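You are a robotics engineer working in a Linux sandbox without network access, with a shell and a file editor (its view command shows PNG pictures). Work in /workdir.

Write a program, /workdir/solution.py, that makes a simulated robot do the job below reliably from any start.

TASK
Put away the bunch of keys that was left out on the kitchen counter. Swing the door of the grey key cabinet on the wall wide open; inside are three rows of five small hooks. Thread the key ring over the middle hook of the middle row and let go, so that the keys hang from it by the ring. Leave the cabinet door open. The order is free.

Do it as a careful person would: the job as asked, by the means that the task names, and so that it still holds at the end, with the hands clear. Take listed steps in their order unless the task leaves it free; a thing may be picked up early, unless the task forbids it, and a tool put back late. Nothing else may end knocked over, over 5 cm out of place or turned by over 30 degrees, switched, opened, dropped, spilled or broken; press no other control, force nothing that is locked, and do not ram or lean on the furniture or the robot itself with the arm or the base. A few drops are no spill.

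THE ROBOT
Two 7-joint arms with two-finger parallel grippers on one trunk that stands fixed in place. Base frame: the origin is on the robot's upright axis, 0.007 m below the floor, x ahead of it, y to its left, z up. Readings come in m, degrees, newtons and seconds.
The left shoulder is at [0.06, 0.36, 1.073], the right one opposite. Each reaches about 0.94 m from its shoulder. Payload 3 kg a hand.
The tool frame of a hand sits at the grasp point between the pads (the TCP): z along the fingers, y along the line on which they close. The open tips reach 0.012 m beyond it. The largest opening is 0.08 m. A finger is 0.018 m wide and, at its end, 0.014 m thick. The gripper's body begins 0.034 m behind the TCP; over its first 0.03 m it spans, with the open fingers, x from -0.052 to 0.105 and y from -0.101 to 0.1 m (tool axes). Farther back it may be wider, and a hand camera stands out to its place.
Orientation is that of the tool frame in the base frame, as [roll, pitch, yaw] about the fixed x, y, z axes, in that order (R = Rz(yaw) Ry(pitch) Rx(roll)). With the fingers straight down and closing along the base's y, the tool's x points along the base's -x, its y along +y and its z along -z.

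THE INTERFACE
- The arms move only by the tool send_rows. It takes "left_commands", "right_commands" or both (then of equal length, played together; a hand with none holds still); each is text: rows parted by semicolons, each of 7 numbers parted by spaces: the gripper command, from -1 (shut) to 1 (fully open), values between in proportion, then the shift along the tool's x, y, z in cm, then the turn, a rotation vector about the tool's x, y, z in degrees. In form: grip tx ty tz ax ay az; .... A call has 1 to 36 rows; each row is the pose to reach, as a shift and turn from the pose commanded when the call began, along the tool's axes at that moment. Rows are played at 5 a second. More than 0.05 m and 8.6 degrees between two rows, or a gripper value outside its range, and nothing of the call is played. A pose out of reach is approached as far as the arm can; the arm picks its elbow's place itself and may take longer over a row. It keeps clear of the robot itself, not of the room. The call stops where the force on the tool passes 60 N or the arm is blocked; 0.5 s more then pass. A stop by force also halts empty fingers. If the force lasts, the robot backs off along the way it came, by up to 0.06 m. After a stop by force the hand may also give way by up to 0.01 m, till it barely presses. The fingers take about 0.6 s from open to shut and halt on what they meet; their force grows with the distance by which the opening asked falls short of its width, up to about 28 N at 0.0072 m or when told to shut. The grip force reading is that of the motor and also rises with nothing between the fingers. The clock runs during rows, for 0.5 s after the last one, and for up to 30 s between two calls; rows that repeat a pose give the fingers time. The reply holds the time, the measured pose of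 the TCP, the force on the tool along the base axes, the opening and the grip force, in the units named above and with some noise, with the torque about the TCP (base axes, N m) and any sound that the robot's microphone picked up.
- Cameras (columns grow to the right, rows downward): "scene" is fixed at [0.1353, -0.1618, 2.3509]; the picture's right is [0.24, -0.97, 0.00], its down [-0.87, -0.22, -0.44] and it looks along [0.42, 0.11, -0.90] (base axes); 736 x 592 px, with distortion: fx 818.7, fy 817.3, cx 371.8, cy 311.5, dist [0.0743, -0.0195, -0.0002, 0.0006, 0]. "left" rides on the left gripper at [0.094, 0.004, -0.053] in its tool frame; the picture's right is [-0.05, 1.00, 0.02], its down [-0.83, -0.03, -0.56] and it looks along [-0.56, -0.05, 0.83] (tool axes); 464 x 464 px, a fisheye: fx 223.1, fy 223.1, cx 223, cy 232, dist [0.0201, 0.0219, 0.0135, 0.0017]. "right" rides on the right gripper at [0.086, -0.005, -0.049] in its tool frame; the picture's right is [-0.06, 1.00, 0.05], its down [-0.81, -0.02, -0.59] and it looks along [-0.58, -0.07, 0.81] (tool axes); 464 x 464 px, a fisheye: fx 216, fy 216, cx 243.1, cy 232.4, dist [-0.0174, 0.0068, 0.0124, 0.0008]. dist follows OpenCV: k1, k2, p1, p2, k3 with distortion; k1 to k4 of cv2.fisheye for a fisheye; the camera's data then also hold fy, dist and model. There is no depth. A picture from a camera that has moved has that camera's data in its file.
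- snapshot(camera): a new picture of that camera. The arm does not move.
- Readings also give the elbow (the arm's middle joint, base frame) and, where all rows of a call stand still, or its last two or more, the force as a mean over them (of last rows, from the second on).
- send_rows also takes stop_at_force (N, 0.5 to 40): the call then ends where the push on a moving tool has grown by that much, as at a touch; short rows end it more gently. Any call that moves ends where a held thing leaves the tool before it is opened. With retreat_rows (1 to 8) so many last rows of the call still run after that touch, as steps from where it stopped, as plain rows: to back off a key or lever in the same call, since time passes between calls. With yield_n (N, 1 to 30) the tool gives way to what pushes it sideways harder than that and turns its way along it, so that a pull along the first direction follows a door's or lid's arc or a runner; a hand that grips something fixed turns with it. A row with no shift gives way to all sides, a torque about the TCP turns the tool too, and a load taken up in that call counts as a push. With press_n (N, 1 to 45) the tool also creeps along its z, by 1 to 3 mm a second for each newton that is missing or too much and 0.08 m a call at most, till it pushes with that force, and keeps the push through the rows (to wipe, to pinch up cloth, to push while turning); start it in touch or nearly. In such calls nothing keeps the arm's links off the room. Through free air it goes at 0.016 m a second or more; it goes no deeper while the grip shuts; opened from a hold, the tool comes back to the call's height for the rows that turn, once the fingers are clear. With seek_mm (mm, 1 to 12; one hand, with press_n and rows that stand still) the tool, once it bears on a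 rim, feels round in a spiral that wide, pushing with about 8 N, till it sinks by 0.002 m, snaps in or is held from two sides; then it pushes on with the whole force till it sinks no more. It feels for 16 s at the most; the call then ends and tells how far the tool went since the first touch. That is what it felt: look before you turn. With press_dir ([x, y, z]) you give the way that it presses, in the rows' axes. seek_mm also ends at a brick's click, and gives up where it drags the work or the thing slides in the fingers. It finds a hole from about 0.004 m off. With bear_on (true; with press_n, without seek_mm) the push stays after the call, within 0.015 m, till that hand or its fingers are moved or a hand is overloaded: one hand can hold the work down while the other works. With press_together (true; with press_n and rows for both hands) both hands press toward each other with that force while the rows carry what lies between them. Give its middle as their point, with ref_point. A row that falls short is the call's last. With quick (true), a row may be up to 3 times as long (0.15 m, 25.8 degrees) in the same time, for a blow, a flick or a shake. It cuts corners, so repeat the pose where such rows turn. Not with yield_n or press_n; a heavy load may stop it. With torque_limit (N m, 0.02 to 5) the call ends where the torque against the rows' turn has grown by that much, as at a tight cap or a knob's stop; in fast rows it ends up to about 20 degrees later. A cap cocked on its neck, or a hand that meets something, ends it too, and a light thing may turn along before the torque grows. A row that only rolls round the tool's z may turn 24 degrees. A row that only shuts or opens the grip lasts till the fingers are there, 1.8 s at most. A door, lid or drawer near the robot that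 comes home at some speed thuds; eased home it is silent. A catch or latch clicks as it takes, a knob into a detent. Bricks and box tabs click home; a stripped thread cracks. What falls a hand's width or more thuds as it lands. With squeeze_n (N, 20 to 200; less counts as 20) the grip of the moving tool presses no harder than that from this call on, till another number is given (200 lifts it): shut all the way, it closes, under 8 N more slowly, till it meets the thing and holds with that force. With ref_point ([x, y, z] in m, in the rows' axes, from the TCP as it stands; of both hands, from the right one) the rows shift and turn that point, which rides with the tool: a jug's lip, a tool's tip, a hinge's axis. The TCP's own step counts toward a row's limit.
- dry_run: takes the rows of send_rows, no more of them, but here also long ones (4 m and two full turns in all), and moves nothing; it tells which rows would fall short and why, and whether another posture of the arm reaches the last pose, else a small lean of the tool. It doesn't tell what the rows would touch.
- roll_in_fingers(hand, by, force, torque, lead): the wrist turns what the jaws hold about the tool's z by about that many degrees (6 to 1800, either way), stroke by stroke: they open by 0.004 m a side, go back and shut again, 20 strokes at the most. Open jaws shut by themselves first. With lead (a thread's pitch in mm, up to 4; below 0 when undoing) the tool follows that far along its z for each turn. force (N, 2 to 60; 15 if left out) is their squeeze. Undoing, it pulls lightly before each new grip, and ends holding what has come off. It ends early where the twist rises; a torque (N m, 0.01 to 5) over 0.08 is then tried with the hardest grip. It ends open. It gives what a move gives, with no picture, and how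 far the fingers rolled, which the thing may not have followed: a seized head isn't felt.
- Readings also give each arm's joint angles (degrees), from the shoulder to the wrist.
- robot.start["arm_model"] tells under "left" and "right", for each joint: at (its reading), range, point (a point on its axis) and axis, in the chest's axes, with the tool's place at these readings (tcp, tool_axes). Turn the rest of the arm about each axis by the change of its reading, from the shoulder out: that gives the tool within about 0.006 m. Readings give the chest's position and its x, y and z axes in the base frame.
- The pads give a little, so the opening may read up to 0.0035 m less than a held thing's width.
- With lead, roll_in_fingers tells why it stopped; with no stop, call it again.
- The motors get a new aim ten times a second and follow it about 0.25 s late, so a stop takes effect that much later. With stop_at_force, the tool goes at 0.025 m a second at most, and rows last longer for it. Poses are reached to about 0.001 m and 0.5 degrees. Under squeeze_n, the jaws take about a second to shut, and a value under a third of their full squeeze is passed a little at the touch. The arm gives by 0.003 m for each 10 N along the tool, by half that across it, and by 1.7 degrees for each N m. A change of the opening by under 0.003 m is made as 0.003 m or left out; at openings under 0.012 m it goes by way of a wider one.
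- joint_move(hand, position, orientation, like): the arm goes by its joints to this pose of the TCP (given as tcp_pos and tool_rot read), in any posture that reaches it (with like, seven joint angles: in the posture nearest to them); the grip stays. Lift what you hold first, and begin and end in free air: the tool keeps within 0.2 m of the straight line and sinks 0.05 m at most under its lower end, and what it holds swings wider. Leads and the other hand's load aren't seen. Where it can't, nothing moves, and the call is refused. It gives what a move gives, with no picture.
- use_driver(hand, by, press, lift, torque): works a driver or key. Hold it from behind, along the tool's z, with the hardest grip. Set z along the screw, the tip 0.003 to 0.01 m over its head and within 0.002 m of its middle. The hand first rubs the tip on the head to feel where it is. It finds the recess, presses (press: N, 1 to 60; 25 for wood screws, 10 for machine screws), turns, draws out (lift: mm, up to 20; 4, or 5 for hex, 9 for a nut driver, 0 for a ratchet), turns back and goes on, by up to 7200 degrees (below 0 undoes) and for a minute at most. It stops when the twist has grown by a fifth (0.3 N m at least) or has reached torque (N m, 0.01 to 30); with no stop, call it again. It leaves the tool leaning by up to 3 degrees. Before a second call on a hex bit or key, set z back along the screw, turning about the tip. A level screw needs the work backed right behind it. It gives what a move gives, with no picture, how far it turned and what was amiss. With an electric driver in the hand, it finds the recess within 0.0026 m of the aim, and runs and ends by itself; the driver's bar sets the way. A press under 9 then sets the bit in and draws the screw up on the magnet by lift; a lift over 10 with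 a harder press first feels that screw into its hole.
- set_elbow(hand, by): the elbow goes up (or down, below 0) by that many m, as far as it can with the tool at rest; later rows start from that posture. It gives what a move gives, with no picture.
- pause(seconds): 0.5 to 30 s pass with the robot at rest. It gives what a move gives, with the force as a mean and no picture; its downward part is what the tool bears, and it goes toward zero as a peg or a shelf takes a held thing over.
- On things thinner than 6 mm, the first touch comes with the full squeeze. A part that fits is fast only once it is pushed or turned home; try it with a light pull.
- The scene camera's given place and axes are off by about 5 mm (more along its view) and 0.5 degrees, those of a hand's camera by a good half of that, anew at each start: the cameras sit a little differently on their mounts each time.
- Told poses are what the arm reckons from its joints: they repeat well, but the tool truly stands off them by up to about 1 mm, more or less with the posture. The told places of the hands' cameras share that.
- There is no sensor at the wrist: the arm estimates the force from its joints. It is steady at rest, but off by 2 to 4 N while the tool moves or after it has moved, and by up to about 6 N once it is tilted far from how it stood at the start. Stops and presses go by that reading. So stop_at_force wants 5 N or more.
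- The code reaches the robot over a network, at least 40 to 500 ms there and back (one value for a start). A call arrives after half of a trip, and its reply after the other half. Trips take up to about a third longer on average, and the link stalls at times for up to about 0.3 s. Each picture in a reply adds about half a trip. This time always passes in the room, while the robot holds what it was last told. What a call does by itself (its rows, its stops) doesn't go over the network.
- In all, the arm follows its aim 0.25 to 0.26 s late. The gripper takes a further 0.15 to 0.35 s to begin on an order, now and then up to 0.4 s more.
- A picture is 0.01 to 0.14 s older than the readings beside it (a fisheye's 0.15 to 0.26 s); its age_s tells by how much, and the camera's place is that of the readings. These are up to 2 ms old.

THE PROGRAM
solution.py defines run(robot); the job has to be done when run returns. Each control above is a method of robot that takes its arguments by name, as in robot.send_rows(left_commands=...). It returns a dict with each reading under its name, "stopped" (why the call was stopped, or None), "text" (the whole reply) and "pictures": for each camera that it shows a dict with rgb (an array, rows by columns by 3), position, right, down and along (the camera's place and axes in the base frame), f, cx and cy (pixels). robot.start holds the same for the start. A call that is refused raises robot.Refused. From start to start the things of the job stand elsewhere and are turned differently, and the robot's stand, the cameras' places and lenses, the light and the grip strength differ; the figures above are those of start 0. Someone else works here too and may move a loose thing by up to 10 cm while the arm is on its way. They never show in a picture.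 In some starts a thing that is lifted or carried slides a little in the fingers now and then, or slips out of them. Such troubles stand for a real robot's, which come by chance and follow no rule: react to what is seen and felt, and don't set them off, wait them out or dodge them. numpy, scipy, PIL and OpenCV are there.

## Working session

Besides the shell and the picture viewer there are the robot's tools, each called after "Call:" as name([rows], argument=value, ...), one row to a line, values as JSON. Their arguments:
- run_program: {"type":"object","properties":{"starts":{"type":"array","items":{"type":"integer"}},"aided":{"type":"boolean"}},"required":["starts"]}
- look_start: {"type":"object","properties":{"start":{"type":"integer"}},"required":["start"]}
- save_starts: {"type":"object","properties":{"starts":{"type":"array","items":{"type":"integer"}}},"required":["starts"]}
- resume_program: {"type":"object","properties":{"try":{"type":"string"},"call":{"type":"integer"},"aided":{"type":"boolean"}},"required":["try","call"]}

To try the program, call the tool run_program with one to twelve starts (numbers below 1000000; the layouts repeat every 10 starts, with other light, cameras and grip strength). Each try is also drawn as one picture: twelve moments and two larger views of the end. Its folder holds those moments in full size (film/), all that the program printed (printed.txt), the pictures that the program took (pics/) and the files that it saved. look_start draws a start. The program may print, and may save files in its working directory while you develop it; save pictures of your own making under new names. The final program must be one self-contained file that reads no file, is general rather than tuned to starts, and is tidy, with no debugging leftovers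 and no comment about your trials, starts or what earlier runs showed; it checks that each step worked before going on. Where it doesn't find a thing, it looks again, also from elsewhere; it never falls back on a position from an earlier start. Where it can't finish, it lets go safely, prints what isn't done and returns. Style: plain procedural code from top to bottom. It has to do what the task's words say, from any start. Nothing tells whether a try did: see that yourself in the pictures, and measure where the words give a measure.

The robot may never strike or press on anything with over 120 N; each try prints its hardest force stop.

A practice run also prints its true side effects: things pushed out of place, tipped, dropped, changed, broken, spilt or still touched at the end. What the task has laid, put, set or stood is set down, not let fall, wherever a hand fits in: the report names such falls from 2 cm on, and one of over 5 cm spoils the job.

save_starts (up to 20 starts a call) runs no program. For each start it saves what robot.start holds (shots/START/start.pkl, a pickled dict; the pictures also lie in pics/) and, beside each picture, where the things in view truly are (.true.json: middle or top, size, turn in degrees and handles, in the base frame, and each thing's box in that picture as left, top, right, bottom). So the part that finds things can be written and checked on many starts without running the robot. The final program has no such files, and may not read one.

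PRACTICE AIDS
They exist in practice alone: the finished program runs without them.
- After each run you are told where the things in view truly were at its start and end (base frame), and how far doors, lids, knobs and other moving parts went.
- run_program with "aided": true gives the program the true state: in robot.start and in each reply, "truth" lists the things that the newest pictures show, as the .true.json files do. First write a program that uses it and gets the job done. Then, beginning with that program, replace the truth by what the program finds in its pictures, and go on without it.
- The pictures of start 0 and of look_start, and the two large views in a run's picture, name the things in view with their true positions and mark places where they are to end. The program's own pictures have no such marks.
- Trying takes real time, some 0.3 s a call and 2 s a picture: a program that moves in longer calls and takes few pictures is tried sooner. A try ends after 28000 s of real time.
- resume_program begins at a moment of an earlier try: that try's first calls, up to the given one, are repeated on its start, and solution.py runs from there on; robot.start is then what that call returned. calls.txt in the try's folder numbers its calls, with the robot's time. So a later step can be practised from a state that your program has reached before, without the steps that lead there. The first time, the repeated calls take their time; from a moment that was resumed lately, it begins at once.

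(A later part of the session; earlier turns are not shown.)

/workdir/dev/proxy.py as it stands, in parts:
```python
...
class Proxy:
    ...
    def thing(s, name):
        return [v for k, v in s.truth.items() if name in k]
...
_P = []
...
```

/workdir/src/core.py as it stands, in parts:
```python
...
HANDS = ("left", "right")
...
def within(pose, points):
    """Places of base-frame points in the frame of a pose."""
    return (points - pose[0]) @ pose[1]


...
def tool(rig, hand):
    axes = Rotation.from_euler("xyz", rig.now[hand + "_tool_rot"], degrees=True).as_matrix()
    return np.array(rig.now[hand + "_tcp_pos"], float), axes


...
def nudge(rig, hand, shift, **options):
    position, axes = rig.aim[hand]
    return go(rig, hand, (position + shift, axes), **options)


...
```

```bash
cd /workdir; cat src/task.py
```

```text
# ---------------------------------------------------------------- working the door

AJAR = 50


def before(frame, place, pitch, yaw=0):
    """A tool pose at a place in the cabinet's or the door's frame, facing that thing when yaw is 0."""
    return at(frame, place), facing(turn(UP, yaw) @ -frame[1][:, 1], pitch)


def locate_door(rig, viewpoints):
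    for viewpoint in viewpoints:
        go(rig, "left", viewpoint)
        view = look(rig, "left")
        door = spot_door(view)
        if door is not None:
            door, score = fit_upright([view], door, door_outline(), 0.018, 7, blurs=(6, 5, 4, 3, 2, 1, 1, 0, 0, 0))
            note('door', door, score)
            if score > 0.45:
                return door
    raise Trouble("the door of the key cabinet was not found")


def find_cabinet(rig):
    """The cabinet's frame and the door's."""
    overview = [as_view(rig.robot.start["pictures"][hand], tool(rig, hand), rig.lens[hand]) for hand in HANDS]
    viewpoints = [(np.array(place), facing(heading(direction), 30)) for place, direction in
                  (((0.38, 0.2, 1.38), -15), ((0.36, 0.14, 1.46), -40), ((0.34, 0.28, 1.44), 10))]
    tune_camera(rig, "right", overview[1], (np.array([0.22, -0.36, 1.45]), facing(heading(0), 90)))
    tune_camera(rig, "left", overview[0], viewpoints[0])
    door = locate_door(rig, viewpoints)
    return swung(door, -angle_to_walls(overview, door)), door


def pull_ajar(rig, cabinet, door):
    """Opens the door halfway by its knob. Returns the cabinet's frame as seen from close by."""
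    stand_off = np.array([0.19, 0.17, 0.04])
    swing(rig, "left", before(door, stand_off, 35), [40, 10, 0, 90, 0, 30, -45])
    for squeeze in (30, 200, 200):
        views = []
        for place in (stand_off, KNOB + (0, 0.04, 0)):
            go(rig, "left", before(door, place, 35), opening=0.08)
            views.append(look(rig, "left"))
            door, score = fit_upright(views, door, door_outline(), 0.007, 2)
            note('door', door, score)
        go(rig, "left", before(door, KNOB, 35), stop_at_force=8)
        go(rig, "left", opening=0, hold=6, squeeze_n=squeeze)
        arc = np.linspace(0, AJAR + bearing(door[1][:, 0], cabinet[1][:, 0]), 20)
        pulled = (holds(rig, "left")
                  and not go(rig, "left", *[before(swung(door, angle), KNOB, 35) for angle in arc], may_stop=True)
                  and holds(rig, "left"))
        go(rig, "left", opening=0.08, hold=3)
        out = np.cross(UP, rig.aim["left"][1][:, 1])
        nudge(rig, "left", out * 0.06)
        if pulled:
            go(rig, "left", before(cabinet, (0.08, 0.36, 0.03), 40))
            return door[0], cabinet[1]
        door = door[0], wall_axes(np.cross(UP, out))
        door = locate_door(rig, [before(door, stand_off + shift, 35) for shift in ((0, 0, 0.04), (-0.05, 0.08, 0.08))])
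    raise Trouble("the door could not be pulled open")


def push_wide_open(rig, cabinet):
    """Pushes the door on from inside with the side of the left hand. Tells whether it is seen wide open."""
    sweep = [before(cabinet, 0.26 * heading(angle) + (0.108, -0.06, -0.06), 45) for angle in np.linspace(45, 98, 30)]
    for place in ((0.2, 0.25, 0.03), (0.18, 0.2, 0.0)):
        go(rig, "left", before(cabinet, (0.33, 0.29, -0.06), 45), before(cabinet, (0.33, 0.13, -0.06), 45))
        go(rig, "left", *sweep, may_stop=True)
        go(rig, "left", before(cabinet, place, 45, 20))
        if door_angle(look(rig, "left"), cabinet) > 90:
            return True
    return False


# ---------------------------------------------------------------- fetching the keys

LOWEST_KEY, TOP_KEY = FAN[0][0], FAN[-1][0]
GRIP_REACH = 0.0242
OVERHANG = 0.014
PINCH_OPENING = 0.047


def blade_grip(keys, key):
    """Where the jaws take an outer key's blade together with the middle one's tip; and that blade's direction."""
    place = heading(key) * GRIP_REACH - heading(key + 90) * math.copysign(0.003, key)
    return at(keys, place), keys[1] @ heading(key)


def glide(rig, cabinet, position, yaw, **options):
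    """Moves the left hand over the counter, fingers down, turning its camera to a yaw from the wall's normal."""
    out = cabinet[1][:, 1]
    start, axes = rig.aim["left"]
    way = zip(np.linspace(start, position, 3), np.linspace(bearing(axes[:, 0], out), yaw, 3))
    return go(rig, "left", *[from_above(rig, "left", p, turn(UP, a) @ out) for p, a in way][1:], **options)


def measure_keys(rig, cabinet, guess):
    """The keys, the top plaque and two close views of them; None if they are not where guessed."""
    views = []
    for yaw in sorted((-10, 50), key=lambda yaw: abs(yaw - bearing(rig.aim["left"][1][:, 0], cabinet[1][:, 1]))):
        glide(rig, cabinet, guess[0] + cabinet[1] @ (0.02, 0, 0.07), yaw, opening=PINCH_OPENING)
        views.insert(int(yaw > 0), look(rig, "left"))
    keys, _ = spot_flat(views[0], keys_outline(), guess, (0.05, 0.05), np.linspace(-0.025, 0.025, 9))
    keys, score = fit_upright(views, keys, keys_outline(), 0.005, 3)
    note('keys', keys, score)
    plaque, _ = spot_flat(views[0], plaque_outline(), keys, (0.12, 0.12), (-KEYS_HEIGHT, 0.008, 0.02))
    plaque, plaque_score = fit_upright(views, plaque, plaque_outline(), 0.003, 2)
    note('plaque', plaque, plaque_score)
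    return (keys, plaque, views) if score > 0.3 and plaque_score > 0.35 else None


def find_keys(rig, cabinet):
    """Looks for the keys on the counter, from one place after another, and measures them."""
    counter = at(cabinet, (-0.13, 0.25, -0.375)), cabinet[1][:, [1, 0, 2]]
    for place, yaw in (((-0.05, 0.32, -0.15), 0), ((-0.06, 0.22, -0.23), 30), ((-0.04, 0.38, -0.2), 60)) * 2:
        glide(rig, cabinet, at(cabinet, place), yaw)
        guess, score = spot_flat(look(rig, "left"), keys_outline(), counter, (0.25, 0.11), (-0.02, 0, 0.02))
        note('keys', guess, score)
        found = score > 0.26 and measure_keys(rig, cabinet, guess)
        if found:
            return found
    raise Trouble("the keys were not found on the counter")


def look_again(rig, hand, keys, views):
    """The keys' pose refined by one more picture; None if they no longer lie there."""
    views.append(look(rig, hand))
    keys, score = fit_upright(views, keys, keys_outline(), 0.002, 1.5)
    note('keys', keys, score)
    return keys if score > 0.25 else None


def shift_keys(rig, cabinet, keys, views, key, goal):
    """Pinches the keys with the left fingertips and lays them down at a pose close by."""
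    front = cabinet[1][:, 0]
    place, blade = blade_grip(keys, key)
    yaw = bearing(blade, front) + (90 if bearing(blade, front) < 45 else -90)
    glide(rig, cabinet, place + UP * 0.05 + front * 0.015, yaw)
    blocked = glide(rig, cabinet, place + UP * 0.022, yaw, stop_at_force=8)
    keys = None if blocked else look_again(rig, "left", keys, views)
    if keys is None:
        return
    place, _ = blade_grip(keys, key)
    axes = rig.aim["left"][1]
    go(rig, "left", (place + UP * 0.02, axes), (place + UP * 0.002, axes), step=0.002, stop_at_force=5)
    nudge(rig, "left", UP * 0.0007)  # tips that rest on the plaque would drag it along
    go(rig, "left", opening=0, hold=5, squeeze_n=20)
    note('pinch', keys, 0)
    if holds(rig, "left"):
        grasp = within(keys, rig.aim["left"][0])
        shift, twist = goal[0] - keys[0], bearing(goal[1][:, 0], keys[1][:, 0])
        rise = UP * (0.0025 + (shift[2] if shift[2] > 0.008 else 0))
        way = []
        for part in np.linspace(0, 1, 7):
            carried = keys[0] + shift * (part, part, 0) + rise, turn(UP, twist * part) @ keys[1]
            way.append(from_above(rig, "left", at(carried, grasp), turn(UP, yaw + twist * part) @ cabinet[1][:, 1]))
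        go(rig, "left", *way, (way[-1][0] - UP * 0.0015, way[-1][1]), step=0.006, hold=1, stop_at_force=15)
    go(rig, "left", opening=PINCH_OPENING, hold=3)
    nudge(rig, "left", UP * 0.03, step=0.02)


def lay_over_edge(rig, cabinet, overhang):
    """Lays the keys so that the lowest one's blade juts out over the plaques' front edge. Returns their pose."""
    front, along, _ = cabinet[1].T
    found = None
    for _ in range(8):
        keys, plaque, views = found or find_keys(rig, cabinet)
        side = max(map(heading, range(0, 360, 90)), key=lambda side: plaque[1] @ side @ front)
        out, edge = plaque[1] @ side, at(plaque, side * PLAQUE + UP * KEYS_HEIGHT)
        place, blade = blade_grip(keys, LOWEST_KEY)
        note('over', ((place - edge) @ out, bearing(blade, out)), 0)
        if (place - edge) @ out > overhang - 0.004 + 0.037 * abs(np.cross(blade, out)[2]):
            return keys
        if -120 < bearing(blade_grip(keys, TOP_KEY)[1], front) < -20:
            key, goal = TOP_KEY, (at(plaque, UP * KEYS_HEIGHT) + (front + along) * 0.008, flat_axes(front, -TOP_KEY))
        else:
            axes = flat_axes(out, -LOWEST_KEY)
            key, goal = LOWEST_KEY, (edge + out * (overhang - GRIP_REACH) + np.cross(out, UP) * 0.012, axes)
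        shift_keys(rig, cabinet, keys, views, key, goal)
        found = measure_keys(rig, cabinet, goal)
    raise Trouble("the keys could not be laid ready for a firm grip")


def take_keys(rig, hand, keys):
    """Grips the overhanging blades and lifts the keys. Returns their pose in the tool frame, or None."""
    place, blade = blade_grip(keys, LOWEST_KEY)
    views = []
    for offset in (UP * 0.07 - blade * 0.04, UP * 0.028):
        go(rig, hand, from_above(rig, hand, place + offset, blade), opening=PINCH_OPENING)
        keys = look_again(rig, hand, keys, views)
        if keys is None:
            return None
        place, blade = blade_grip(keys, LOWEST_KEY)
    above, axes = from_above(rig, hand, place + UP * 0.022, blade)
    go(rig, hand, (above, axes), (place + UP * 0.0025, axes), step=0.003, stop_at_force=5)
    start = rig.aim[hand][0]
    if start[2] < place[2] + 0.005:
        go(rig, hand, opening=0, hold=7, squeeze_n=30)
    note('grip', keys, 0)
    if holds(rig, hand):
        lifted = start + UP * 0.009
        go(rig, hand, (lifted, axes), (lifted - blade * 0.025 + UP * 0.008, axes), step=0.006, may_stop=True)
        held, score = fit_held(look(rig, hand), (within((start, axes), keys[0]), axes.T @ keys[1]))
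        note('held', held, score)
        if score > 0.3 and 0.032 < rig.now[hand + "_opening"] < 0.038:
            return held
        nudge(rig, hand, -UP * 0.009, step=0.002, stop_at_force=5)
    go(rig, hand, opening=PINCH_OPENING, hold=4)
    return None


def fetch_keys(rig, cabinet, hand):
    """Gets the keys into a hand, ring upward, clear of the door's swing. Returns their pose in the tool frame."""
    way_out = {"left": [((-0.07, 0.3, -0.27), 65, 27), ((0.05, 0.32, -0.08), 50, 0)],
               "right": [((0, 0.3, -0.25), 60, 90), ((0.3, 0.36, 0), 40, 90),
                         ((0.52, 0.2, 0.12), 30, 45), ((0.65, 0.06, 0.12), 30, 0)]}
    for attempt in range(4):
        swing(rig, "left", before(cabinet, (-0.05, 0.32, -0.15), 90), [10, 20, 0, 90, 0, 70, -30])
        keys = lay_over_edge(rig, cabinet, OVERHANG + 0.0015 * attempt)
        if hand == "right":
            glide(rig, cabinet, at(cabinet, (0, 0.35, -0.15)), 30)
            swing(rig, "left", before(cabinet, (0.15, 0.62, 0.15), 90), [30, -30, 0, 90, 0, 120, -45])
            go(rig, "right", before(cabinet, (0.42, 0.38, 0.08), 70, 90))
            swing(rig, "right", before(cabinet, (0.03, 0.36, -0.2), 75, 90), [60, 25, -25, 90, 15, 50, -10])
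        held = take_keys(rig, hand, keys)
        nudge(rig, hand, UP * 0.03, step=0.012, may_stop=True)
        for place, pitch, yaw in way_out[hand]:
            go(rig, hand, before(cabinet, place, pitch, yaw), may_stop=True)
        if held is not None and holds(rig, hand):
            return held
    raise Trouble("the keys could not be picked up")


# ---------------------------------------------------------------- hanging the keys

EYE = RING - (0.0025, 0, 0)


def locate_hooks(rig, cabinet, hand):
    """The cabinet's frame, refined by pictures of its inside."""
    for shift in ((0, 0, 0), (0.02, 0.02, -0.02)):
        views = []
        for place in np.add([(0.2, 0.17, 0.03), (0.15, 0.04, 0.06), (0.2, 0.03, 0)], shift):
            go(rig, hand, before(cabinet, place, 30))
            views.append(look(rig, hand))
        refined, score = fit_upright(views, cabinet, cabinet_outline(), 0.005, 1.2)
        note('cabinet', refined, score)
        if score > 0.4:
            return refined
    raise Trouble("the hooks were not found")


def ring_at(cabinet, held, place):
    """The tool pose that brings the free part of the ring to a place in the cabinet, leaning toward the wall."""
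    lean = math.degrees(math.asin(held[1][0, 2]))
    position, axes = before(cabinet, place, 30 - np.clip(lean, 0, 5))
    return position - axes @ at(held, EYE), axes


def hang_keys(rig, cabinet, hand, held):
    """Threads the ring over the middle hook, lets go once a tug shows that it has caught, and looks."""
    for correction in (0, 0.003, -0.003, 0):
        cabinet = locate_hooks(rig, cabinet, hand)
        out = cabinet[1][:, 1]
        path = np.array([HOOK_TIP + (0, 0.02, 0.006), HOOK_TIP, HOOK_BOWL + (0, 0.004, 0), HOOK_BOWL]) + UP * correction
        go(rig, hand, ring_at(cabinet, held, path[0]), step=0.015)
        if not holds(rig, hand):
            raise Trouble("the keys slipped out of the hand")
        held, score = fit_held(look(rig, hand), held)
        note('held', held, score)
        way = [ring_at(cabinet, held, place) for place in path]
        go(rig, hand, *way, step=0.003, stop_at_force=6)
        if (rig.aim[hand][0] - way[-1][0]) @ out < 0.005 and (
                nudge(rig, hand, out * 0.004 - UP * 0.018, step=0.001, stop_at_force=5)
                or nudge(rig, hand, out * 0.03, step=0.002, stop_at_force=5)):
            break
        go(rig, hand, way[0], step=0.003, stop_at_force=10)
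    else:
        raise Trouble("the ring did not go over the hook")
    go(rig, hand, opening=0.07, hold=6)
    nudge(rig, hand, out * 0.04, step=0.005)
    seen = []
    for place in ((0.17, 0.06, 0.02), (0.22, 0.2, 0.03)):
        go(rig, hand, before(cabinet, place, 30))
        seen.append(keys_hang(look(rig, hand), cabinet))
    if not any(seen):
        raise Trouble("the keys are not seen on the hook")


# ---------------------------------------------------------------- the job

def let_go(rig, cabinet, hand):
    """Sets keys that are still held down on the counter, beyond the door's swing, and opens the hand."""
    if not holds(rig, hand):
        return
    yaw = 30 if hand == "left" else 90
    way = [before(cabinet, (0.0, 0.39, -0.25), 70, yaw), before(cabinet, (-0.085, 0.39, -0.34), 80, yaw)]
    if within(cabinet, rig.aim[hand][0])[0] > 0.1:
        way.insert(0, before(cabinet, (0.3, 0.3, 0), 45, yaw / 2))
    if go(rig, hand, *way, stop_at_force=15):
        raise Trouble("the way back to the counter is blocked")
    nudge(rig, hand, -UP * 0.06, step=0.002, stop_at_force=6)
    go(rig, hand, opening=PINCH_OPENING, hold=4)
    nudge(rig, hand, UP * 0.08)


def run(robot):
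    rig = set_up(robot)
    door_open = keys_hung = False
    cabinet, hand = None, "left"
    try:
        cabinet, door = find_cabinet(rig)
        if in_reach(rig, "left", *before(cabinet, (0.15, -0.05, -0.03), 30)):
            cabinet = pull_ajar(rig, cabinet, door)
            held = fetch_keys(rig, cabinet, hand)
        else:
            hand = "right"
            held = fetch_keys(rig, cabinet, hand)
            cabinet = pull_ajar(rig, cabinet, door)
        door_open = push_wide_open(rig, cabinet)
        if hand == "right":
            go(rig, "left", before(cabinet, (0.2, 0.42, 0.1), 55))
            swing(rig, "left", (np.array([0.22, 0.45, 1.45]), facing(heading(0), 90)), [-20, -30, 0, 90, 0, 120, -45])
            go(rig, "right", before(cabinet, (0.4, 0.1, 0.08), 30))
        hang_keys(rig, cabinet, hand, held)
        keys_hung = True
    except (Trouble, robot.Refused) as trouble:
        print(f"Stopping: {trouble}.")
        try:
            let_go(rig, cabinet, hand)
        except (Trouble, robot.Refused) as hindrance:
            print(f"The keys could not be set down: {hindrance}.")
    if not door_open:
        print("Not done: the cabinet door is not seen wide open.")
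    if not keys_hung:
        print("Not done: the keys do not hang on the middle hook.")
```

```bash
cd /workdir; dev/mk final; cat dev/proxy.py; cat dev/x2.py; cat dev/inhand.py; cat dev/sm.py
```

```text
791 solution.py


import pickle, time as _time
np.set_printoptions(precision=4, suppress=True, linewidth=200)
class Proxy:
    def __init__(s, robot):
        s.r = robot; s.start = robot.start; s.Refused = robot.Refused; s.n = 0; s.k = 0
        s.last = {k: v for k, v in robot.start.items() if k != 'pictures'}; s.log = open('log.txt', 'w'); s.truth = {}
        s.keep(robot.start); pickle.dump(dict(robot.start), open('start.pkl', 'wb'))
    def keep(s, r):
        t = r.get('truth') or []
        if isinstance(t, dict): t = t['things']
        s.seen = [x['name'] for x in t]
        for x in t: s.truth[x['name'] + ('%.3f' % x['centre'][2] if 'plaque' in x['name'] else '')] = x
    def thing(s, name):
        return [v for k, v in s.truth.items() if name in k]
    def __getattr__(s, name):
        def call(**kw):
            import sys
            f = sys._getframe(1); names = []
            while f and f.f_code.co_name != 'run': names.append(f.f_code.co_name); f = f.f_back
            where = '/'.join(x for x in names[::-1] if x not in ('go', 'nudge', 'swing', 'look', '<listcomp>'))
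            try: r = getattr(s.r, name)(**kw)
            except s.Refused as e:
                print('REFUSED', where, name, str(e)[:150]); raise
            s.k += 1
            s.last.update({k: v for k, v in r.items() if k != 'pictures'}); L = s.last
            h = kw.get('hand') or kw.get('camera') or ('left' if 'left_commands' in kw else 'right')
            if name == 'snapshot':
                s.n += 1; s.keep(r)
                pickle.dump({'pic': r['pictures'][h], 'truth': r.get('truth'), 'read': dict(L), 'tag': where, 'cam': h}, open('snap%03d_%s.pkl' % (s.n, where.split('/')[-1]), 'wb'))
                print(s.k, 'snap', s.n, where, file=s.log, flush=True)
            elif name != 'pause':
                print(s.k, name, where, h, 't', L['time'], 'p', L[h + '_tcp_pos'], 'F', L[h + '_wrist_force'], 'o', L[h + '_opening'], L[h + '_grip_force'], 'q', [round(q) for q in L[h + '_joint angles']], r.get('stopped') or '', file=s.log, flush=True)
            return r
        return call
def note(what, x, score):
    import sys
    P = _P[0]; f = sys._getframe(1); msg = ''
    mm = lambda v: str(np.round(np.asarray(v) * 1000, 1).tolist()).replace(' ', '')
    k = P.thing('bunch'); d = P.thing('cabinet door'); q = P.thing('plaque')
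    hand = f.f_locals.get('hand', 'left'); T = tool(SimpleNamespace(now=P.last), hand)
    pickle.dump((P.n, what, x, score), P.notes); P.notes.flush()
    if what == 'lens': msg = mm(x)
    if what in ('over', 'angle'): msg = '%.4f %.2f' % x
    if what in ('pinch', 'grip'): msg = 'o %.4f dz %.1f' % (P.last[hand + '_opening'], (T[0][2] - x[0][2]) * 1000)
    if what == 'held': msg = mm(x[0]) + str(Rotation.from_matrix(x[1]).as_euler('xyz', degrees=True).round()) + ' o %.4f' % P.last[hand + '_opening'] + (' err ' + mm(x[0] - within(T, np.array(k[0]['centre']))) if k else '')
    if what == 'keys' and k: msg = mm(x[0] - k[0]['centre']) + ' %.0f' % bearing(x[1][:, 0], heading(k[0]['yaw'])) + (' TILT %s' % k[0]['tilt'] if k[0].get('tilt') else '')
    if what == 'plaque' and q:
        q = max(q, key=lambda t: t['centre'][2]); msg = mm(x[0] - q['centre'] - UP * 0.004) + ' %.0f' % ((bearing(x[1][:, 0], heading(q['yaw'])) + 90) % 180 - 90)
    if what == 'door' and d: msg = mm(x[0] - d[0]['pivot']) + mm(at(x, KNOB) - d[0]['handles'][0])
    if what == 'cabinet' and d: msg = mm(x[0] - d[0]['pivot'])
    print('#', what, '%.2f' % score, msg, file=P.log, flush=True)
def peek(rig, tag, hand='left'):
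    P = _P[0]; P.snapshot(camera=hand); T = tool(rig, hand)
    k = P.thing('bunch')[0]; q = max(P.thing('plaque'), key=lambda t: t['centre'][2])
    print('# peek', tag, 'o', rig.now[hand + '_opening'], 'z', T[0][2], 'Fz', rig.now[hand + '_wrist_force'][2], 'keys', (within(T, np.array(k['centre'])) * 1000).round(1), round(bearing(heading(k['yaw']), T[1][:, 0])), k.get('tilt'), 'plaque', q['centre'][:2], q['yaw'], 'roll %.2f' % math.degrees(T[1][2, 1]), file=P.log, flush=True)
_P = []
_run = run
def run(robot):
    t = _time.process_time()
    p = Proxy(robot); _P[:] = [p]; p.notes = open('notes.pkl', 'wb')
    try: _run(p)
    except Trouble as e: print('TROUBLE', e, p.last['text'][:300])
    print('cpu', round(_time.process_time() - t))


def show(rig, hand, tag):
    P = _P[0]; P.snapshot(camera=hand); T = tool(rig, hand); k = P.thing('bunch')[0]
    print(tag, '%.0fs' % rig.now['time'], 'o', rig.now[hand + '_opening'], (within(T, np.array(k['centre'])) * 1000).round(1), k.get('tilt'))
def run(robot):
    rig = SimpleNamespace(robot=robot, now=dict(robot.start), aim={}, grip={'left': 0.2, 'right': 1}, lens={})
    for h in HANDS: rig.aim[h] = tool(rig, h)
    p, R = rig.aim['left']
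    for dz in (4.5, 3, 2, 1, 0, -1, -2, -3, -4.5, -6, -8):
        go(rig, 'left', (p + UP * dz / 1000, R), hold=2, opening=0.047)
        go(rig, 'left', opening=0, hold=6, squeeze_n=30); show(rig, 'left', dz)
        go(rig, 'left', opening=0.047, hold=3)
exec(open('/workdir/dev/w.py').read())
for run in sorted(glob.glob('/workdir/runs/'+sys.argv[1]+'*')):
    run=run.split('/')[-1]; out=[]; last=None
    for d in snaps(run):
        h=d['cam']; o=d['read'].get(h+'_opening',0); k=tkeys(d)
        if 0.02<o<0.04 and k is not None:
            p=within(hp(d),k[0])*1000; pitch=math.degrees(math.asin(-hp(d)[1][2,2])); t=things(d,'bunch')[0].get('tilt',0)+pitch-90
            if last is None or np.abs(p-last[0]).max()>1.4 or abs(t-last[1])>2.5: out.append('%.0fs %s t%.0f o%.1f'%(d['read']['time'],p.round(1),t,o*1000)); last=p,t
    print(run,' | '.join(out))
import sys,glob,re,numpy as np
for r in sorted(glob.glob('/workdir/runs/'+sys.argv[1]+'*')):
    L=open(r+'/log.txt').read().splitlines(); out=[]; worst={}; prev=None; err=0
    for l in L:
        if l.startswith('#'):
            w=l.split(); k=w[1]
            if k=='peek': continue
            if k in('keys','plaque','door','cabinet','hang','lens'): worst[k]=min(worst.get(k,9),float(w[2]))
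            if 'TILT' in l: out.append(l[l.index('TILT'):])
            if k=='over': out.append('ov%.0f/%.0f'%(float(w[3])*1000,float(w[4])))
            if k in('pinch','grip'): out.append('%s%.1f'%(k[0].upper(),float(w[4])*1000))
            if k=='held': out.append('held'+w[2]+(l[l.index('err')+4:] if 'err' in l else w[3][:w[3].index(']')+1]))
            if k=='angle': out.append('A%.0f(%s)'%(float(w[3]),w[2]))
            continue
        m=re.search(r' p (\[.*?\])',l)
        if not m: continue
        p=np.array(eval(m.group(1)))
        if 'left the tool' in l: out.append('LOST@%s:%s'%(l.split()[0],l.split()[2].split('/')[-1]))
        elif 'stopped' in l and 'hang_keys' in l: out.append('tug%.1f'%((prev[2]-p[2])*1000))
        elif 'stopped' in l and not l.split()[2].endswith('shift_keys'): out.append('STOP@%s:%s'%(l.split()[0],l.split()[2].split('/')[-1]))
        prev=p
    print(r.split('start')[1],' '.join(out),'|',' '.join('%s%.2f'%(k[0],v) for k,v in worst.items()))
```

Call:
run_program(starts=[21])

```text
start 21: the program ran to its end; ended at 179 s after 101 calls; force stops 0; side effects: none; picture: runs/030_start21/film.png
truly, at the start (base frame, m): key cabinet door middle [0.707, -0.155, 1.297], turned to 0.0 degrees (shut 0.0, open 105.0); bunch of keys middle [0.669, 0.251, 0.935], turned 150.0 degrees
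truly, at the end (base frame, m): key cabinet door middle [0.721, 0.077, 1.297], turned to 101.6 degrees (shut 0.0, open 105.0); bunch of keys middle [0.743, -0.191, 1.275], turned 98.0 degrees; middle third key hook top [0.742, -0.189, 1.306], turned -136.0 degrees
truly, parts that move: key cabinet door turns from 0 (shut) to 105 (open) degrees: 0 at the start, 0 to 101.6 on the way, 101.6 at the end; microwave door turns from 0 (shut) to 100 (open) degrees: 0 at the start, 0 to 0 on the way, 0 at the end; microwave time dial turns from 0 (shut) to 330 (open) degrees: -0 at the start, -0 to -0 on the way, -0 at the end; microwave stop button slides from 0 (shut) to 2 (open) mm: -0 at the start, -0 to -0 on the way, -0 at the end; coffee machine switch turns from -7 (shut) to 7 (open) degrees: -7 at the start, -7 to -7 on the way, -7 at the end; microwave start button slides from 0 (shut) to 2 (open) mm: -0 at the start, -0 to -0 on the way, -0 at the end; microwave turntable turns from 0 (shut) to 90 (open) degrees: 0 at the start, 0 to 0 on the way, 0 at the end; right counter cupboard door turns from 0 (shut) to 94 (open) degrees: 0 at the start, 0 to 0 on the way, 0 at the end
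```

View /workdir/runs/030_start21/film.png

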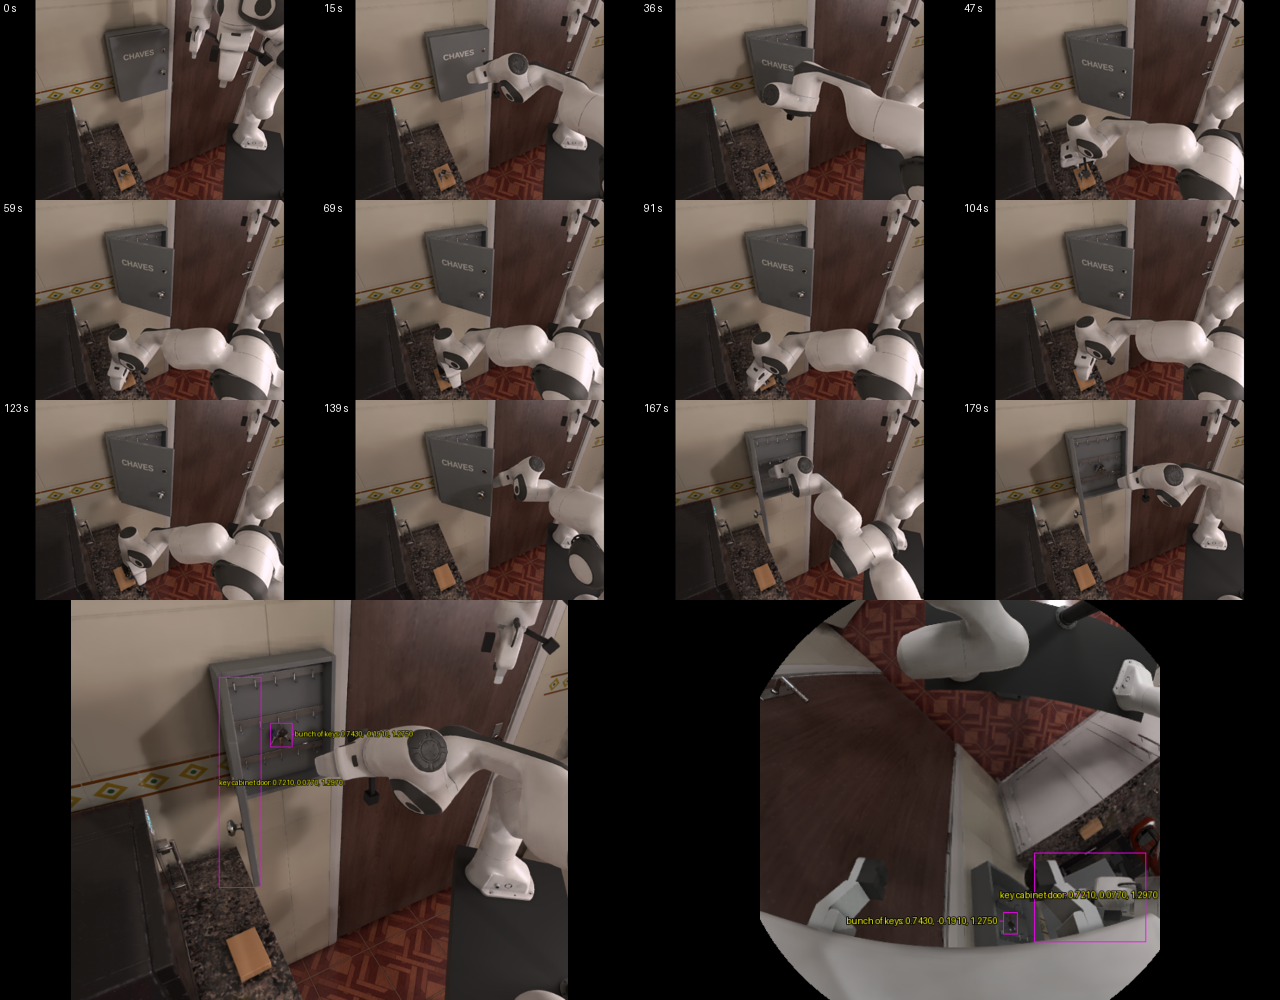

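```bash
cd /workdir; cat dev/w.py; python dev/inhand.py 027; python dev/inhand.py 026; ls runs | tr '\n' ' '
```

```text
import glob, json, sys, pickle, time
for f in ('core','see','find'):
    try: exec(open(f'/workdir/src/{f}.py').read())
    except FileNotFoundError: pass
np.set_printoptions(precision=4,suppress=True,linewidth=200)
_s=open('/workdir/dev/u.py').read(); exec(_s[_s.index('def load'):_s.index('from scipy')])
def snaps(run,tag='*'): return [pickle.load(open(f,'rb')) for f in sorted(glob.glob(f'/workdir/runs/{run}/snap*_{tag}.pkl'))]
def hp(d): return tool(SimpleNamespace(now=d['read']),d['cam'])
def V(d,lens=np.zeros(3)): return as_view(d['pic'],hp(d),lens)
def draw(view,outs,z=3,box=None,g=0.6,pad=25):
    im=cv2.resize(gam(view.rgb,g),None,fx=z,fy=z,interpolation=cv2.INTER_CUBIC); P=[]
    for o,col in zip(outs,[(0,255,0),(255,0,0),(0,255,255)]):
        px=(pixels(view,o)+0.5)*z-0.5; P.append(px.reshape(-1,2))
        for a,b in px:
            a,b=a*.75+b*.25,a*.25+b*.75
            cv2.line(im,tuple((a*16).round().astype(int).tolist()),tuple((b*16).round().astype(int).tolist()),col,1,cv2.LINE_AA,4)
    if box=='auto':
        P=np.vstack(P); lo=np.maximum(P.min(0)-pad,0).astype(int); hi=(P.max(0)+pad).astype(int); return im[lo[1]:hi[1],lo[0]:hi[0]]
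    return im if box is None else im[box[1]*z:box[3]*z,box[0]*z:box[2]*z]
def Room(i):
    T=truth(i%10)
    return T['piv'],np.column_stack([T['u'],T['n'],UP])
def things(d,name):
    t=d['truth'] or []
    if isinstance(t,dict): t=t['things']
    return [x for x in t if name in x['name']]
_L={}
def lens(run,h):
    if (run,h) not in _L:
        DD=[d for d in snaps(run) if d['cam']==h and d['read'][h+'_opening']>0.079]
        sp=glob.glob(f'/workdir/runs/{run}/start.pkl')
        if DD and not sp: v=V(DD[0])
        else:
            st=pickle.load(open(sp[0] if sp else '/workdir/shots/%s/start.pkl'%run.split('start')[1],'rb')); v=V({'pic':st['pictures'][h],'read':st,'cam':h})
        _L[run,h]=lens_offset(v)[0]
    return _L[run,h]
def views(run,tag='*'):
    return [(d,V(d,lens(run,d['cam']))) for d in snaps(run,tag) if d['cam']!='scene']
def rect(v,pose,w,h,res,img=None):
    a=(np.arange(w)-(w-1)/2)*res; b=(np.arange(h)-(h-1)/2)*res
    P=pose[0]+a[None,:,None]*pose[1][:,0]+b[:,None,None]*pose[1][:,1]
    return cv2.remap(v.rgb if img is None else img,pixels(v,P).astype(np.float32),None,cv2.INTER_CUBIC)
def tkeys(d):
    t=things(d,'bunch')
    return (np.array(t[0]['centre']),turn(UP,t[0]['yaw'])) if t else None
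DBG=[]
def note(*a): DBG.append(a)
def troom(run):
    i=int(run.split('start')[1]); r=Room(i)
    for d in snaps(run):
        t=things(d,'key cabinet door')
        if t: return np.array(t[0]['pivot']),r[1]
    return r
027_start13 101s [-24.6   3.    2.1] t-0 o35.6
027_start14 104s [-24.9   3.4   2.4] t-0 o35.4 | 164s [-20.4   1.8   1.5] t0 o35.1
027_start20 107s [-23.7   2.7   5.2] t-8 o35.7
027_start21 125s [-26.9   3.7   2.4] t-0 o35.7 | 146s [-23.2   3.3   3.3] t-1 o35.4
027_start23 98s [-24.8   3.2   2.9] t-0 o35.3 | 119s [-21.1   2.2   2.4] t-0 o35.3
027_start25 101s [-25.9   2.2   3.9] t-0 o35.4
027_start27 127s [-23.1   2.3   2.4] t3 o35.2 | 147s [-20.7   1.6   2.4] t0 o35.2
027_start28 220s [-25.2   2.2   2.8] t-1 o35.4 | 241s [-20.4   1.4   2.7] t-0 o35.1
027_start6 176s [-20.9   2.4   2.6] t3 o35.3 | 199s [-20.5   2.1   1.8] t-0 o35.3
027_start7 146s [-25.6   3.3   3.1] t-0 o35.5 | 169s [-20.4   2.9   2.9] t0 o35.1
026_start4 48s [-24.8  -4.1   9.3] t1 o35.0 | 83s [-23.7   1.3   8.3] t-0 o35.5 | 202s [-23.7   2.2   1.6] t-0 o35.1
026_start6 76s [-24.9  -2.9   9.3] t0 o35.1 | 112s [-24.7   2.6   9.4] t-0 o35.6 | 117s [-25.3   2.1  10.2] t3 o35.6 | 211s [-25.5   2.4   3.1] t-0 o35.5 | 216s [-20.8   2.4   1.9] t-0 o35.3
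026_start9 45s [-24.6  -2.6   8.8] t-0 o34.7 | 76s [-24.9   2.8   8. ] t-0 o35.5 | 180s [-23.6   2.4   7.8] t-11 o35.5
002_start0 002_start2 003_start1 003_start2 004_start1 004_start2 004_start8 005_start11 005_start2 005_start5 005_start8 006_start11 006_start2 006_start5 006_start8 007_start3 007_start4 007_start6 008_start6 009_start3 010_start3 011_start3 012_start3 013_start3 013_start6 014_start3 014_start6 015_start6 016_start6 017_start10 017_start12 017_start13 017_start14 017_start7 017_start9 018_start13 018_start14 018_start6 018_start7 019_start13 019_start14 019_start7 020_start1 020_start4 021_start13 021_start4 021_start8 021_start9 022_start13 022_start7 022_start9 023_start13 023_start2 023_start6 023_start7 023_start9 024_start2 024_start4 025_start4 026_start4 026_start6 026_start9 027_start13 027_start14 027_start20 027_start21 027_start23 027_start25 027_start27 027_start28 027_start6 027_start7 028_start20 029_start25 030_start21 
```

```bash
cd /workdir; grep -n -A22 "take_keys" runs/027_start13/log.txt | cut -c1-230 | head -34; echo; grep -n "right" runs/027_start20/log.txt | cut -c1-230 | head -30; cat runs/028_start20/printed.txt | head -40
```

```text
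50:45 send_rows fetch_keys/take_keys left t 87.9 p [0.6446, 0.2915, 1.0008] F [0.4, 0.0, -0.6] o 0.0464 0.0 q [12, 11, -6, 115, 2, 54, 40] 
51:47 snap 10 fetch_keys/take_keys/look_again
52-# keys 0.61 [0.7,0.1,-0.5] 0
53:48 send_rows fetch_keys/take_keys left t 90.8 p [0.6121, 0.2693, 0.9585] F [-0.6, 1.2, -0.6] o 0.0464 0.1 q [14, 10, -5, 124, 1, 46, 43] 
54:50 snap 11 fetch_keys/take_keys/look_again
55-# keys 0.55 [0.6,0.1,-0.2] 0
56:51 send_rows fetch_keys/take_keys left t 95.2 p [0.6127, 0.2686, 0.9331] F [0.1, 0.1, -0.5] o 0.0464 0.0 q [14, 13, -4, 124, 2, 43, 42] 
57:52 send_rows fetch_keys/take_keys left t 98.1 p [0.6127, 0.2687, 0.9332] F [0.1, 0.0, -0.7] o 0.0356 27.5 q [14, 13, -4, 124, 2, 44, 42] 
58-# grip 0.00 o 0.0356 dz 2.4
59:53 send_rows fetch_keys/take_keys left t 100.3 p [0.633, 0.283, 0.9506] F [0.9, 0.5, -0.8] o 0.0356 27.9 q [12, 14, -5, 120, 2, 47, 40] 
60:55 snap 12 fetch_keys/take_keys
61-# held 0.46 [-26.6,3.4,2.5][-179.    1.  -31.] o 0.0356 err [-2.0,0.4,0.4]
62-56 send_rows fetch_keys left t 103.2 p [0.6327, 0.2828, 0.9807] F [-0.1, 0.0, -1.4] o 0.0356 27.0 q [12, 11, -5, 118, 2, 51, 41] 
63-57 send_rows fetch_keys left t 105.6 p [0.632, 0.2625, 1.0248] F [-0.3, -0.1, -2.4] o 0.0352 25.9 q [12, 0, -2, 135, 1, 20, -3] 
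64-58 send_rows fetch_keys left t 106.9 p [0.5849, 0.2201, 1.1223] F [-1.7, 0.0, -0.6] o 0.0304 0.0 q [18, -15, -3, 140, 14, 24, -22] stopped in row 5 (left hand): the held thing left the tool; the commanded pose is now the measur
65-59 send_rows push_wide_open left t 111.2 p [0.5145, -0.1554, 1.2339] F [-2.8, 2.2, -0.2] o 0.0 0.1 q [8, 3, 41, 109, -20, 26, 25] 
66-60 send_rows push_wide_open left t 118.1 p [0.6239, 0.0879, 1.234] F [-1.7, -0.1, 0.6] o 0.0 0.1 q [9, -9, 16, 121, 28, 26, -34] 
67-61 send_rows push_wide_open left t 120.2 p [0.5017, 0.0207, 1.3234] F [-1.8, 0.2, -1.4] o 0.0 0.1 q [-4, -28, 37, 121, 7, 38, 13] 
68-63 snap 13 push_wide_open
69-# angle 0.52 101.0000 0.16
70-64 send_rows hang_keys/locate_hooks left t 123.4 p [0.5653, -0.0296, 1.3244] F [-1.1, 1.0, 0.8] o 0.0 0.1 q [10, -11, 27, 118, 20, 12, -16] 
71-66 snap 14 hang_keys/locate_hooks
72-67 send_rows hang_keys/locate_hooks left t 126.5 p [0.6967, -0.0717, 1.3556] F [-1.6, 2.0, -0.8] o 0.0 0.0 q [10, 15, 27, 85, -5, 21, -2] 
73-69 snap 15 hang_keys/locate_hooks
74-70 send_rows hang_keys/locate_hooks left t 129.3 p [0.6738, -0.1166, 1.2943] F [-1.9, 1.9, -0.7] o 0.0 0.0 q [18, 16, 22, 92, -14, 13, 8] 
75-72 snap 16 hang_keys/locate_hooks
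76-# cabinet 0.78 [1.4,0.1,0.0]
77-73 send_rows hang_keys left t 133.6 p [0.7145, -0.1076, 1.2765] F [-1.6, 1.4, -0.3] o 0.0 0.0 q [16, 22, 23, 86, -13, 13, 4] 

1:1 send_rows find_cabinet/tune_camera right t 2.6 p [0.2202, -0.3597, 1.4498] F [1.5, 0.3, 1.4] o 0.08 0.0 q [19, -47, -5, 97, -5, 130, 13] 
57:50 send_rows fetch_keys right t 90.0 p [0.2706, -0.0879, 1.3843] F [1.9, 0.8, -2.0] o 0.08 0.0 q [34, -44, 10, 116, 8, 88, 0] 
58:51 joint_move fetch_keys right t 92.8 p [0.5686, 0.1649, 1.1036] F [1.9, 0.0, -2.3] o 0.08 0.0 q [65, 25, -23, 85, 11, 56, -3] 
59:52 send_rows fetch_keys/take_keys right t 95.0 p [0.7342, 0.1722, 1.015] F [0.5, 1.8, -1.9] o 0.047 0.0 q [46, 58, -18, 45, 18, 58, -6] 
62:55 send_rows fetch_keys/take_keys right t 97.6 p [0.703, 0.1478, 0.9724] F [1.4, 0.4, 1.3] o 0.047 0.1 q [46, 58, -18, 46, 16, 69, -5] 
65:58 send_rows fetch_keys/take_keys right t 102.0 p [0.7039, 0.148, 0.9464] F [2.3, -1.0, 0.2] o 0.047 0.0 q [46, 60, -17, 47, 16, 67, -6] 
66:59 send_rows fetch_keys/take_keys right t 104.5 p [0.704, 0.1479, 0.9464] F [2.3, -1.1, 0.1] o 0.0357 27.7 q [46, 60, -17, 47, 16, 67, -6] 
68:60 send_rows fetch_keys/take_keys right t 106.2 p [0.7118, 0.1547, 0.9586] F [0.8, -0.7, -0.4] o 0.0357 28.3 q [43, 68, -14, 30, 14, 75, -3] 
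71:63 send_rows fetch_keys right t 109.1 p [0.7099, 0.1533, 0.9781] F [0.9, 0.7, -2.2] o 0.0357 27.9 q [40, 67, -7, 28, 7, 77, -2] 
72:64 send_rows fetch_keys right t 110.9 p [0.6292, 0.1399, 1.044] F [2.6, -0.2, -2.3] o 0.0357 27.9 q [42, 26, -1, 98, 3, 27, -4] 
73:65 send_rows fetch_keys right t 114.3 p [0.3694, -0.0211, 1.2926] F [0.8, 0.2, -4.0] o 0.035 26.2 q [44, -42, 4, 145, -2, 27, 6] 
74:66 send_rows fetch_keys right t 117.0 p [0.3182, -0.289, 1.4137] F [-0.6, -1.0, -4.5] o 0.0346 24.5 q [15, -75, 5, 144, -16, 54, 23] 
75:67 send_rows fetch_keys right t 119.1 p [0.3198, -0.4793, 1.4139] F [1.1, 0.1, -1.5] o 0.0346 25.2 q [-16, -70, 3, 142, -31, 57, 38] 
96:88 send_rows  right t 164.8 p [0.465, -0.2954, 1.38] F [1.8, -1.0, -2.8] o 0.0 21.8 q [-23, -50, 32, 128, -25, 58, 61] stopped in row 9 (right hand): the held thing left the tool; the commanded pose is now the measured one
a 162s o 0.0344 [-23.1   3.5  10.2] 49
0 164s o 0.0344 [-23.1   3.1  11.3] 49
1 165s o 0.0344 [-22.6   3.8  10.6] 49
2 166s o 0.0344 [-22.7   3.1  11. ] 49
3 167s o 0.0344 [-22.5   3.2  10.5] 49
4 168s o 0.0344 [-22.6   3.5  10.6] 49
5 169s o 0.0258 [1031.2  -12.1  666.8] 56
6 170s o 0.0 [1239.3 -559.9  601. ] 7
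7 171s o 0.0 [1234.2 -585.7  601.6] 0
cpu 0
```

```bash
cd /workdir; cat > dev/xs.py <<'EOF'


def show(rig, hand, tag):
    P = _P[0]; r = P.snapshot(camera=hand); rig.now.update({k: v for k, v in r.items() if k != 'pictures'}); T = tool(rig, hand); k = P.thing('bunch')[0]
    print(tag, '%.1fs' % rig.now['time'], 'o', rig.now[hand + '_opening'], rig.now[hand + '_grip_force'], (within(T, np.array(k['centre'])) * 1000).round(1), 'tilt', k.get('tilt'), 'pitch %.0f' % math.degrees(math.asin(-T[1][2, 2])), '' if any('bunch' in s for s in P.seen) else 'UNSEEN')
def rig_for(robot, **grip):
    rig = SimpleNamespace(robot=robot, now=dict(robot.start), aim={}, grip={'left': 1, 'right': 1, **grip}, lens={h: np.zeros(3) for h in HANDS}, shoulder={'left': np.array([0.06, 0.36, 1.073]), 'right': np.array([0.06, -0.36, 1.073])})
    for h in HANDS: rig.aim[h] = tool(rig, h)
    return rig
EOF
cat > dev/x2.py <<'EOF'
def run(robot):
    rig = rig_for(robot, left=-1)
    for i in range(8):
        show(rig, 'left', i)
EOF
dev/mk dev/xs.py dev/x2.py; sed -n 55,60p runs/027_start13/calls.txt | cut -c1-150
```

```text
884 solution.py
55 101.6 s snapshot
56 103.2 s send_rows
57 105.6 s send_rows
58 106.9 s send_rows
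59 111.2 s send_rows
60 118.1 s send_rows
```

Call:
resume_program(try="027_start13", call=57, aided=true)

```text
start 13: the program ran to its end; ended at 108 s after 8 calls; force stops 0; side effects: house keys is still touched; picture: runs/031_start13/film.png
truly, at the start (base frame, m): key cabinet door middle [0.699, -0.066, 1.294], turned to 19.4 degrees (shut 0.0, open 105.0); bunch of keys middle [0.659, 0.288, 0.931], turned -64.0 degrees
truly, at the end (base frame, m): key cabinet door middle [0.672, 0.01, 1.294], turned to 50.4 degrees (shut 0.0, open 105.0); bunch of keys middle [0.658, 0.26, 1.034], turned -159.0 degrees; middle third key hook top [0.772, -0.132, 1.303], turned -129.0 degrees; blank pine plaque middle [0.66, 0.29, 0.924], turned -57.0 degrees; blank pine plaque middle [0.66, 0.29, 0.916], turned -58.0 degrees; blank pine plaque middle [0.659, 0.29, 0.908], turned 122.0 degrees; microwave door middle [0.78, 0.37, 1.055], turned to 0.0 degrees (shut 0.0, open 100.0); microwave stop button middle [0.943, 0.217, 0.953], slid to -0.0 (shut 0.0, open 0.002); microwave time dial middle [0.954, 0.197, 1.061], turned to -0.0 degrees (shut 0.0, open 330.0); microwave start button middle [0.977, 0.19, 0.953], slid to -0.0 (shut 0.0, open 0.002); teaspoon middle [0.412, 0.513, 0.911], turned 180.0 degrees; microwave turntable middle [0.9, 0.505, 0.953], turned to 0.0 degrees (shut 0.0, open 90.0); coffee machine switch middle [0.626, 0.619, 0.922], turned to -7.0 degrees (shut -7.0, open 7.0); coffee jug middle [0.616, 0.698, 1.01], turned -128.0 degrees
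truly, parts that move: key cabinet door turns from 0 (shut) to 105 (open) degrees: 19.4 at the start, 19.4 to 50.4 on the way, 50.4 at the end; microwave door turns from 0 (shut) to 100 (open) degrees: 0 at the start, 0 to 0 on the way, 0 at the end; microwave time dial turns from 0 (shut) to 330 (open) degrees: -0 at the start, -0 to -0 on the way, -0 at the end; microwave stop button slides from 0 (shut) to 2 (open) mm: -0 at the start, -0 to -0 on the way, -0 at the end; coffee machine switch turns from -7 (shut) to 7 (open) degrees: -7 at the start, -7 to -7 on the way, -7 at the end; microwave start button slides from 0 (shut) to 2 (open) mm: -0 at the start, -0 to -0 on the way, -0 at the end; microwave turntable turns from 0 (shut) to 90 (open) degrees: 0 at the start, 0 to 0 on the way, 0 at the end; right counter cupboard door turns from 0 (shut) to 94 (open) degrees: 0 at the start, 0 to 0 on the way, 0 at the end
0 105.6s o 0.0352 25.4 [-27.7   2.8   1.7] tilt 25 pitch 65 
1 105.6s o 0.0352 25.4 [-27.2   2.8   2.6] tilt 25 pitch 65 
2 105.6s o 0.0352 25.4 [-27.2   2.8   2.6] tilt 25 pitch 65 
3 105.6s o 0.0352 25.4 [-27.2   2.8   2.6] tilt 25 pitch 65 
4 105.6s o 0.0352 25.4 [-27.2   2.8   2.6] tilt 25 pitch 65 
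5 105.6s o 0.0352 25.4 [-27.2   2.8   2.6] tilt 25 pitch 65 
6 105.6s o 0.0352 25.4 [-27.2   2.8   2.6] tilt 25 pitch 65 
7 105.6s o 0.0352 25.4 [-27.2   2.8   2.6] tilt 25 pitch 65 
cpu 0
```

```bash
cd /workdir; sed -i 's/P = _P\[0\]; r = P.snapshot(camera=hand); rig.now.update({k: v for k, v in r.items() if k != .pictures.});/P = _P[0]; rig.now.update(P.pause(seconds=0.5)); P.snapshot(camera=hand);/' dev/xs.py; cat > dev/x2.py <<'EOF'
def run(robot):
    rig = rig_for(robot, left=-1)
    for i in range(3):
        show(rig, 'left', i)
    for i in range(8):
        nudge(rig, 'left', np.array([-0.008, -0.007, 0.016]), may_stop=True)
        show(rig, 'left', i)
        if rig.now['left_opening'] < 0.02: break
EOF
dev/mk dev/xs.py dev/x2.py; grep -n "pause" dev/xs.py | cut -c1-100
```

```text
888 solution.py
4:    P = _P[0]; rig.now.update(P.pause(seconds=0.5)); P.snapshot(camera=hand); T = tool(rig, hand);
```

Call:
resume_program(try="027_start13", call=57, aided=true)

```text
start 13: the program ran to its end; ended at 115 s after 12 calls; force stops 0; side effects: house keys on the floor; house keys was dropped, not set down; picture: runs/032_start13/film.png
truly, at the start (base frame, m): key cabinet door middle [0.699, -0.066, 1.294], turned to 19.4 degrees (shut 0.0, open 105.0); bunch of keys middle [0.659, 0.288, 0.931], turned -64.0 degrees
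truly, at the end (base frame, m): key cabinet door middle [0.672, 0.01, 1.294], turned to 50.4 degrees (shut 0.0, open 105.0); bunch of keys middle [0.532, 0.011, -0.003], turned 112.0 degrees; middle third key hook top [0.772, -0.132, 1.303], turned -129.0 degrees; blank pine plaque middle [0.663, 0.303, 0.924], turned -60.0 degrees; blank pine plaque middle [0.66, 0.29, 0.916], turned -58.0 degrees; blank pine plaque middle [0.659, 0.29, 0.908], turned 122.0 degrees; microwave door middle [0.78, 0.37, 1.055], turned to 0.0 degrees (shut 0.0, open 100.0); microwave time dial middle [0.954, 0.197, 1.061], turned to -0.0 degrees (shut 0.0, open 330.0); microwave stop button middle [0.943, 0.217, 0.953], slid to -0.0 (shut 0.0, open 0.002); teaspoon middle [0.412, 0.513, 0.911], turned 180.0 degrees; microwave start button middle [0.977, 0.19, 0.953], slid to -0.0 (shut 0.0, open 0.002); coffee machine switch middle [0.626, 0.619, 0.922], turned to -7.0 degrees (shut -7.0, open 7.0); microwave turntable middle [0.9, 0.505, 0.953], turned to 0.0 degrees (shut 0.0, open 90.0)
truly, parts that move: key cabinet door turns from 0 (shut) to 105 (open) degrees: 19.4 at the start, 19.4 to 50.4 on the way, 50.4 at the end; microwave door turns from 0 (shut) to 100 (open) degrees: 0 at the start, 0 to 0 on the way, 0 at the end; microwave stop button slides from 0 (shut) to 2 (open) mm: -0 at the start, -0 to -0 on the way, -0 at the end; microwave time dial turns from 0 (shut) to 330 (open) degrees: -0 at the start, -0 to -0 on the way, -0 at the end; microwave start button slides from 0 (shut) to 2 (open) mm: -0 at the start, -0 to -0 on the way, -0 at the end; microwave turntable turns from 0 (shut) to 90 (open) degrees: 0 at the start, 0 to 0 on the way, 0 at the end; coffee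 machine switch turns from -7 (shut) to 7 (open) degrees: -7 at the start, -7 to -7 on the way, -7 at the end
0 106.7s o 0.0356 26.6 [-24.    2.9   1.9] tilt 25 pitch 65 
1 108.3s o 0.0356 26.5 [-24.1   3.1   1.7] tilt 25 pitch 65 
2 109.7s o 0.0356 26.9 [-24.1   3.1   1.8] tilt 25 pitch 65 
0 112.2s o 0.0356 27.4 [-24.7   2.7   1.9] tilt 25 pitch 65 
1 114.5s o 0.0 17.9 [ 478.1 -256.5  944. ] tilt 0 pitch 65 
cpu 0
```

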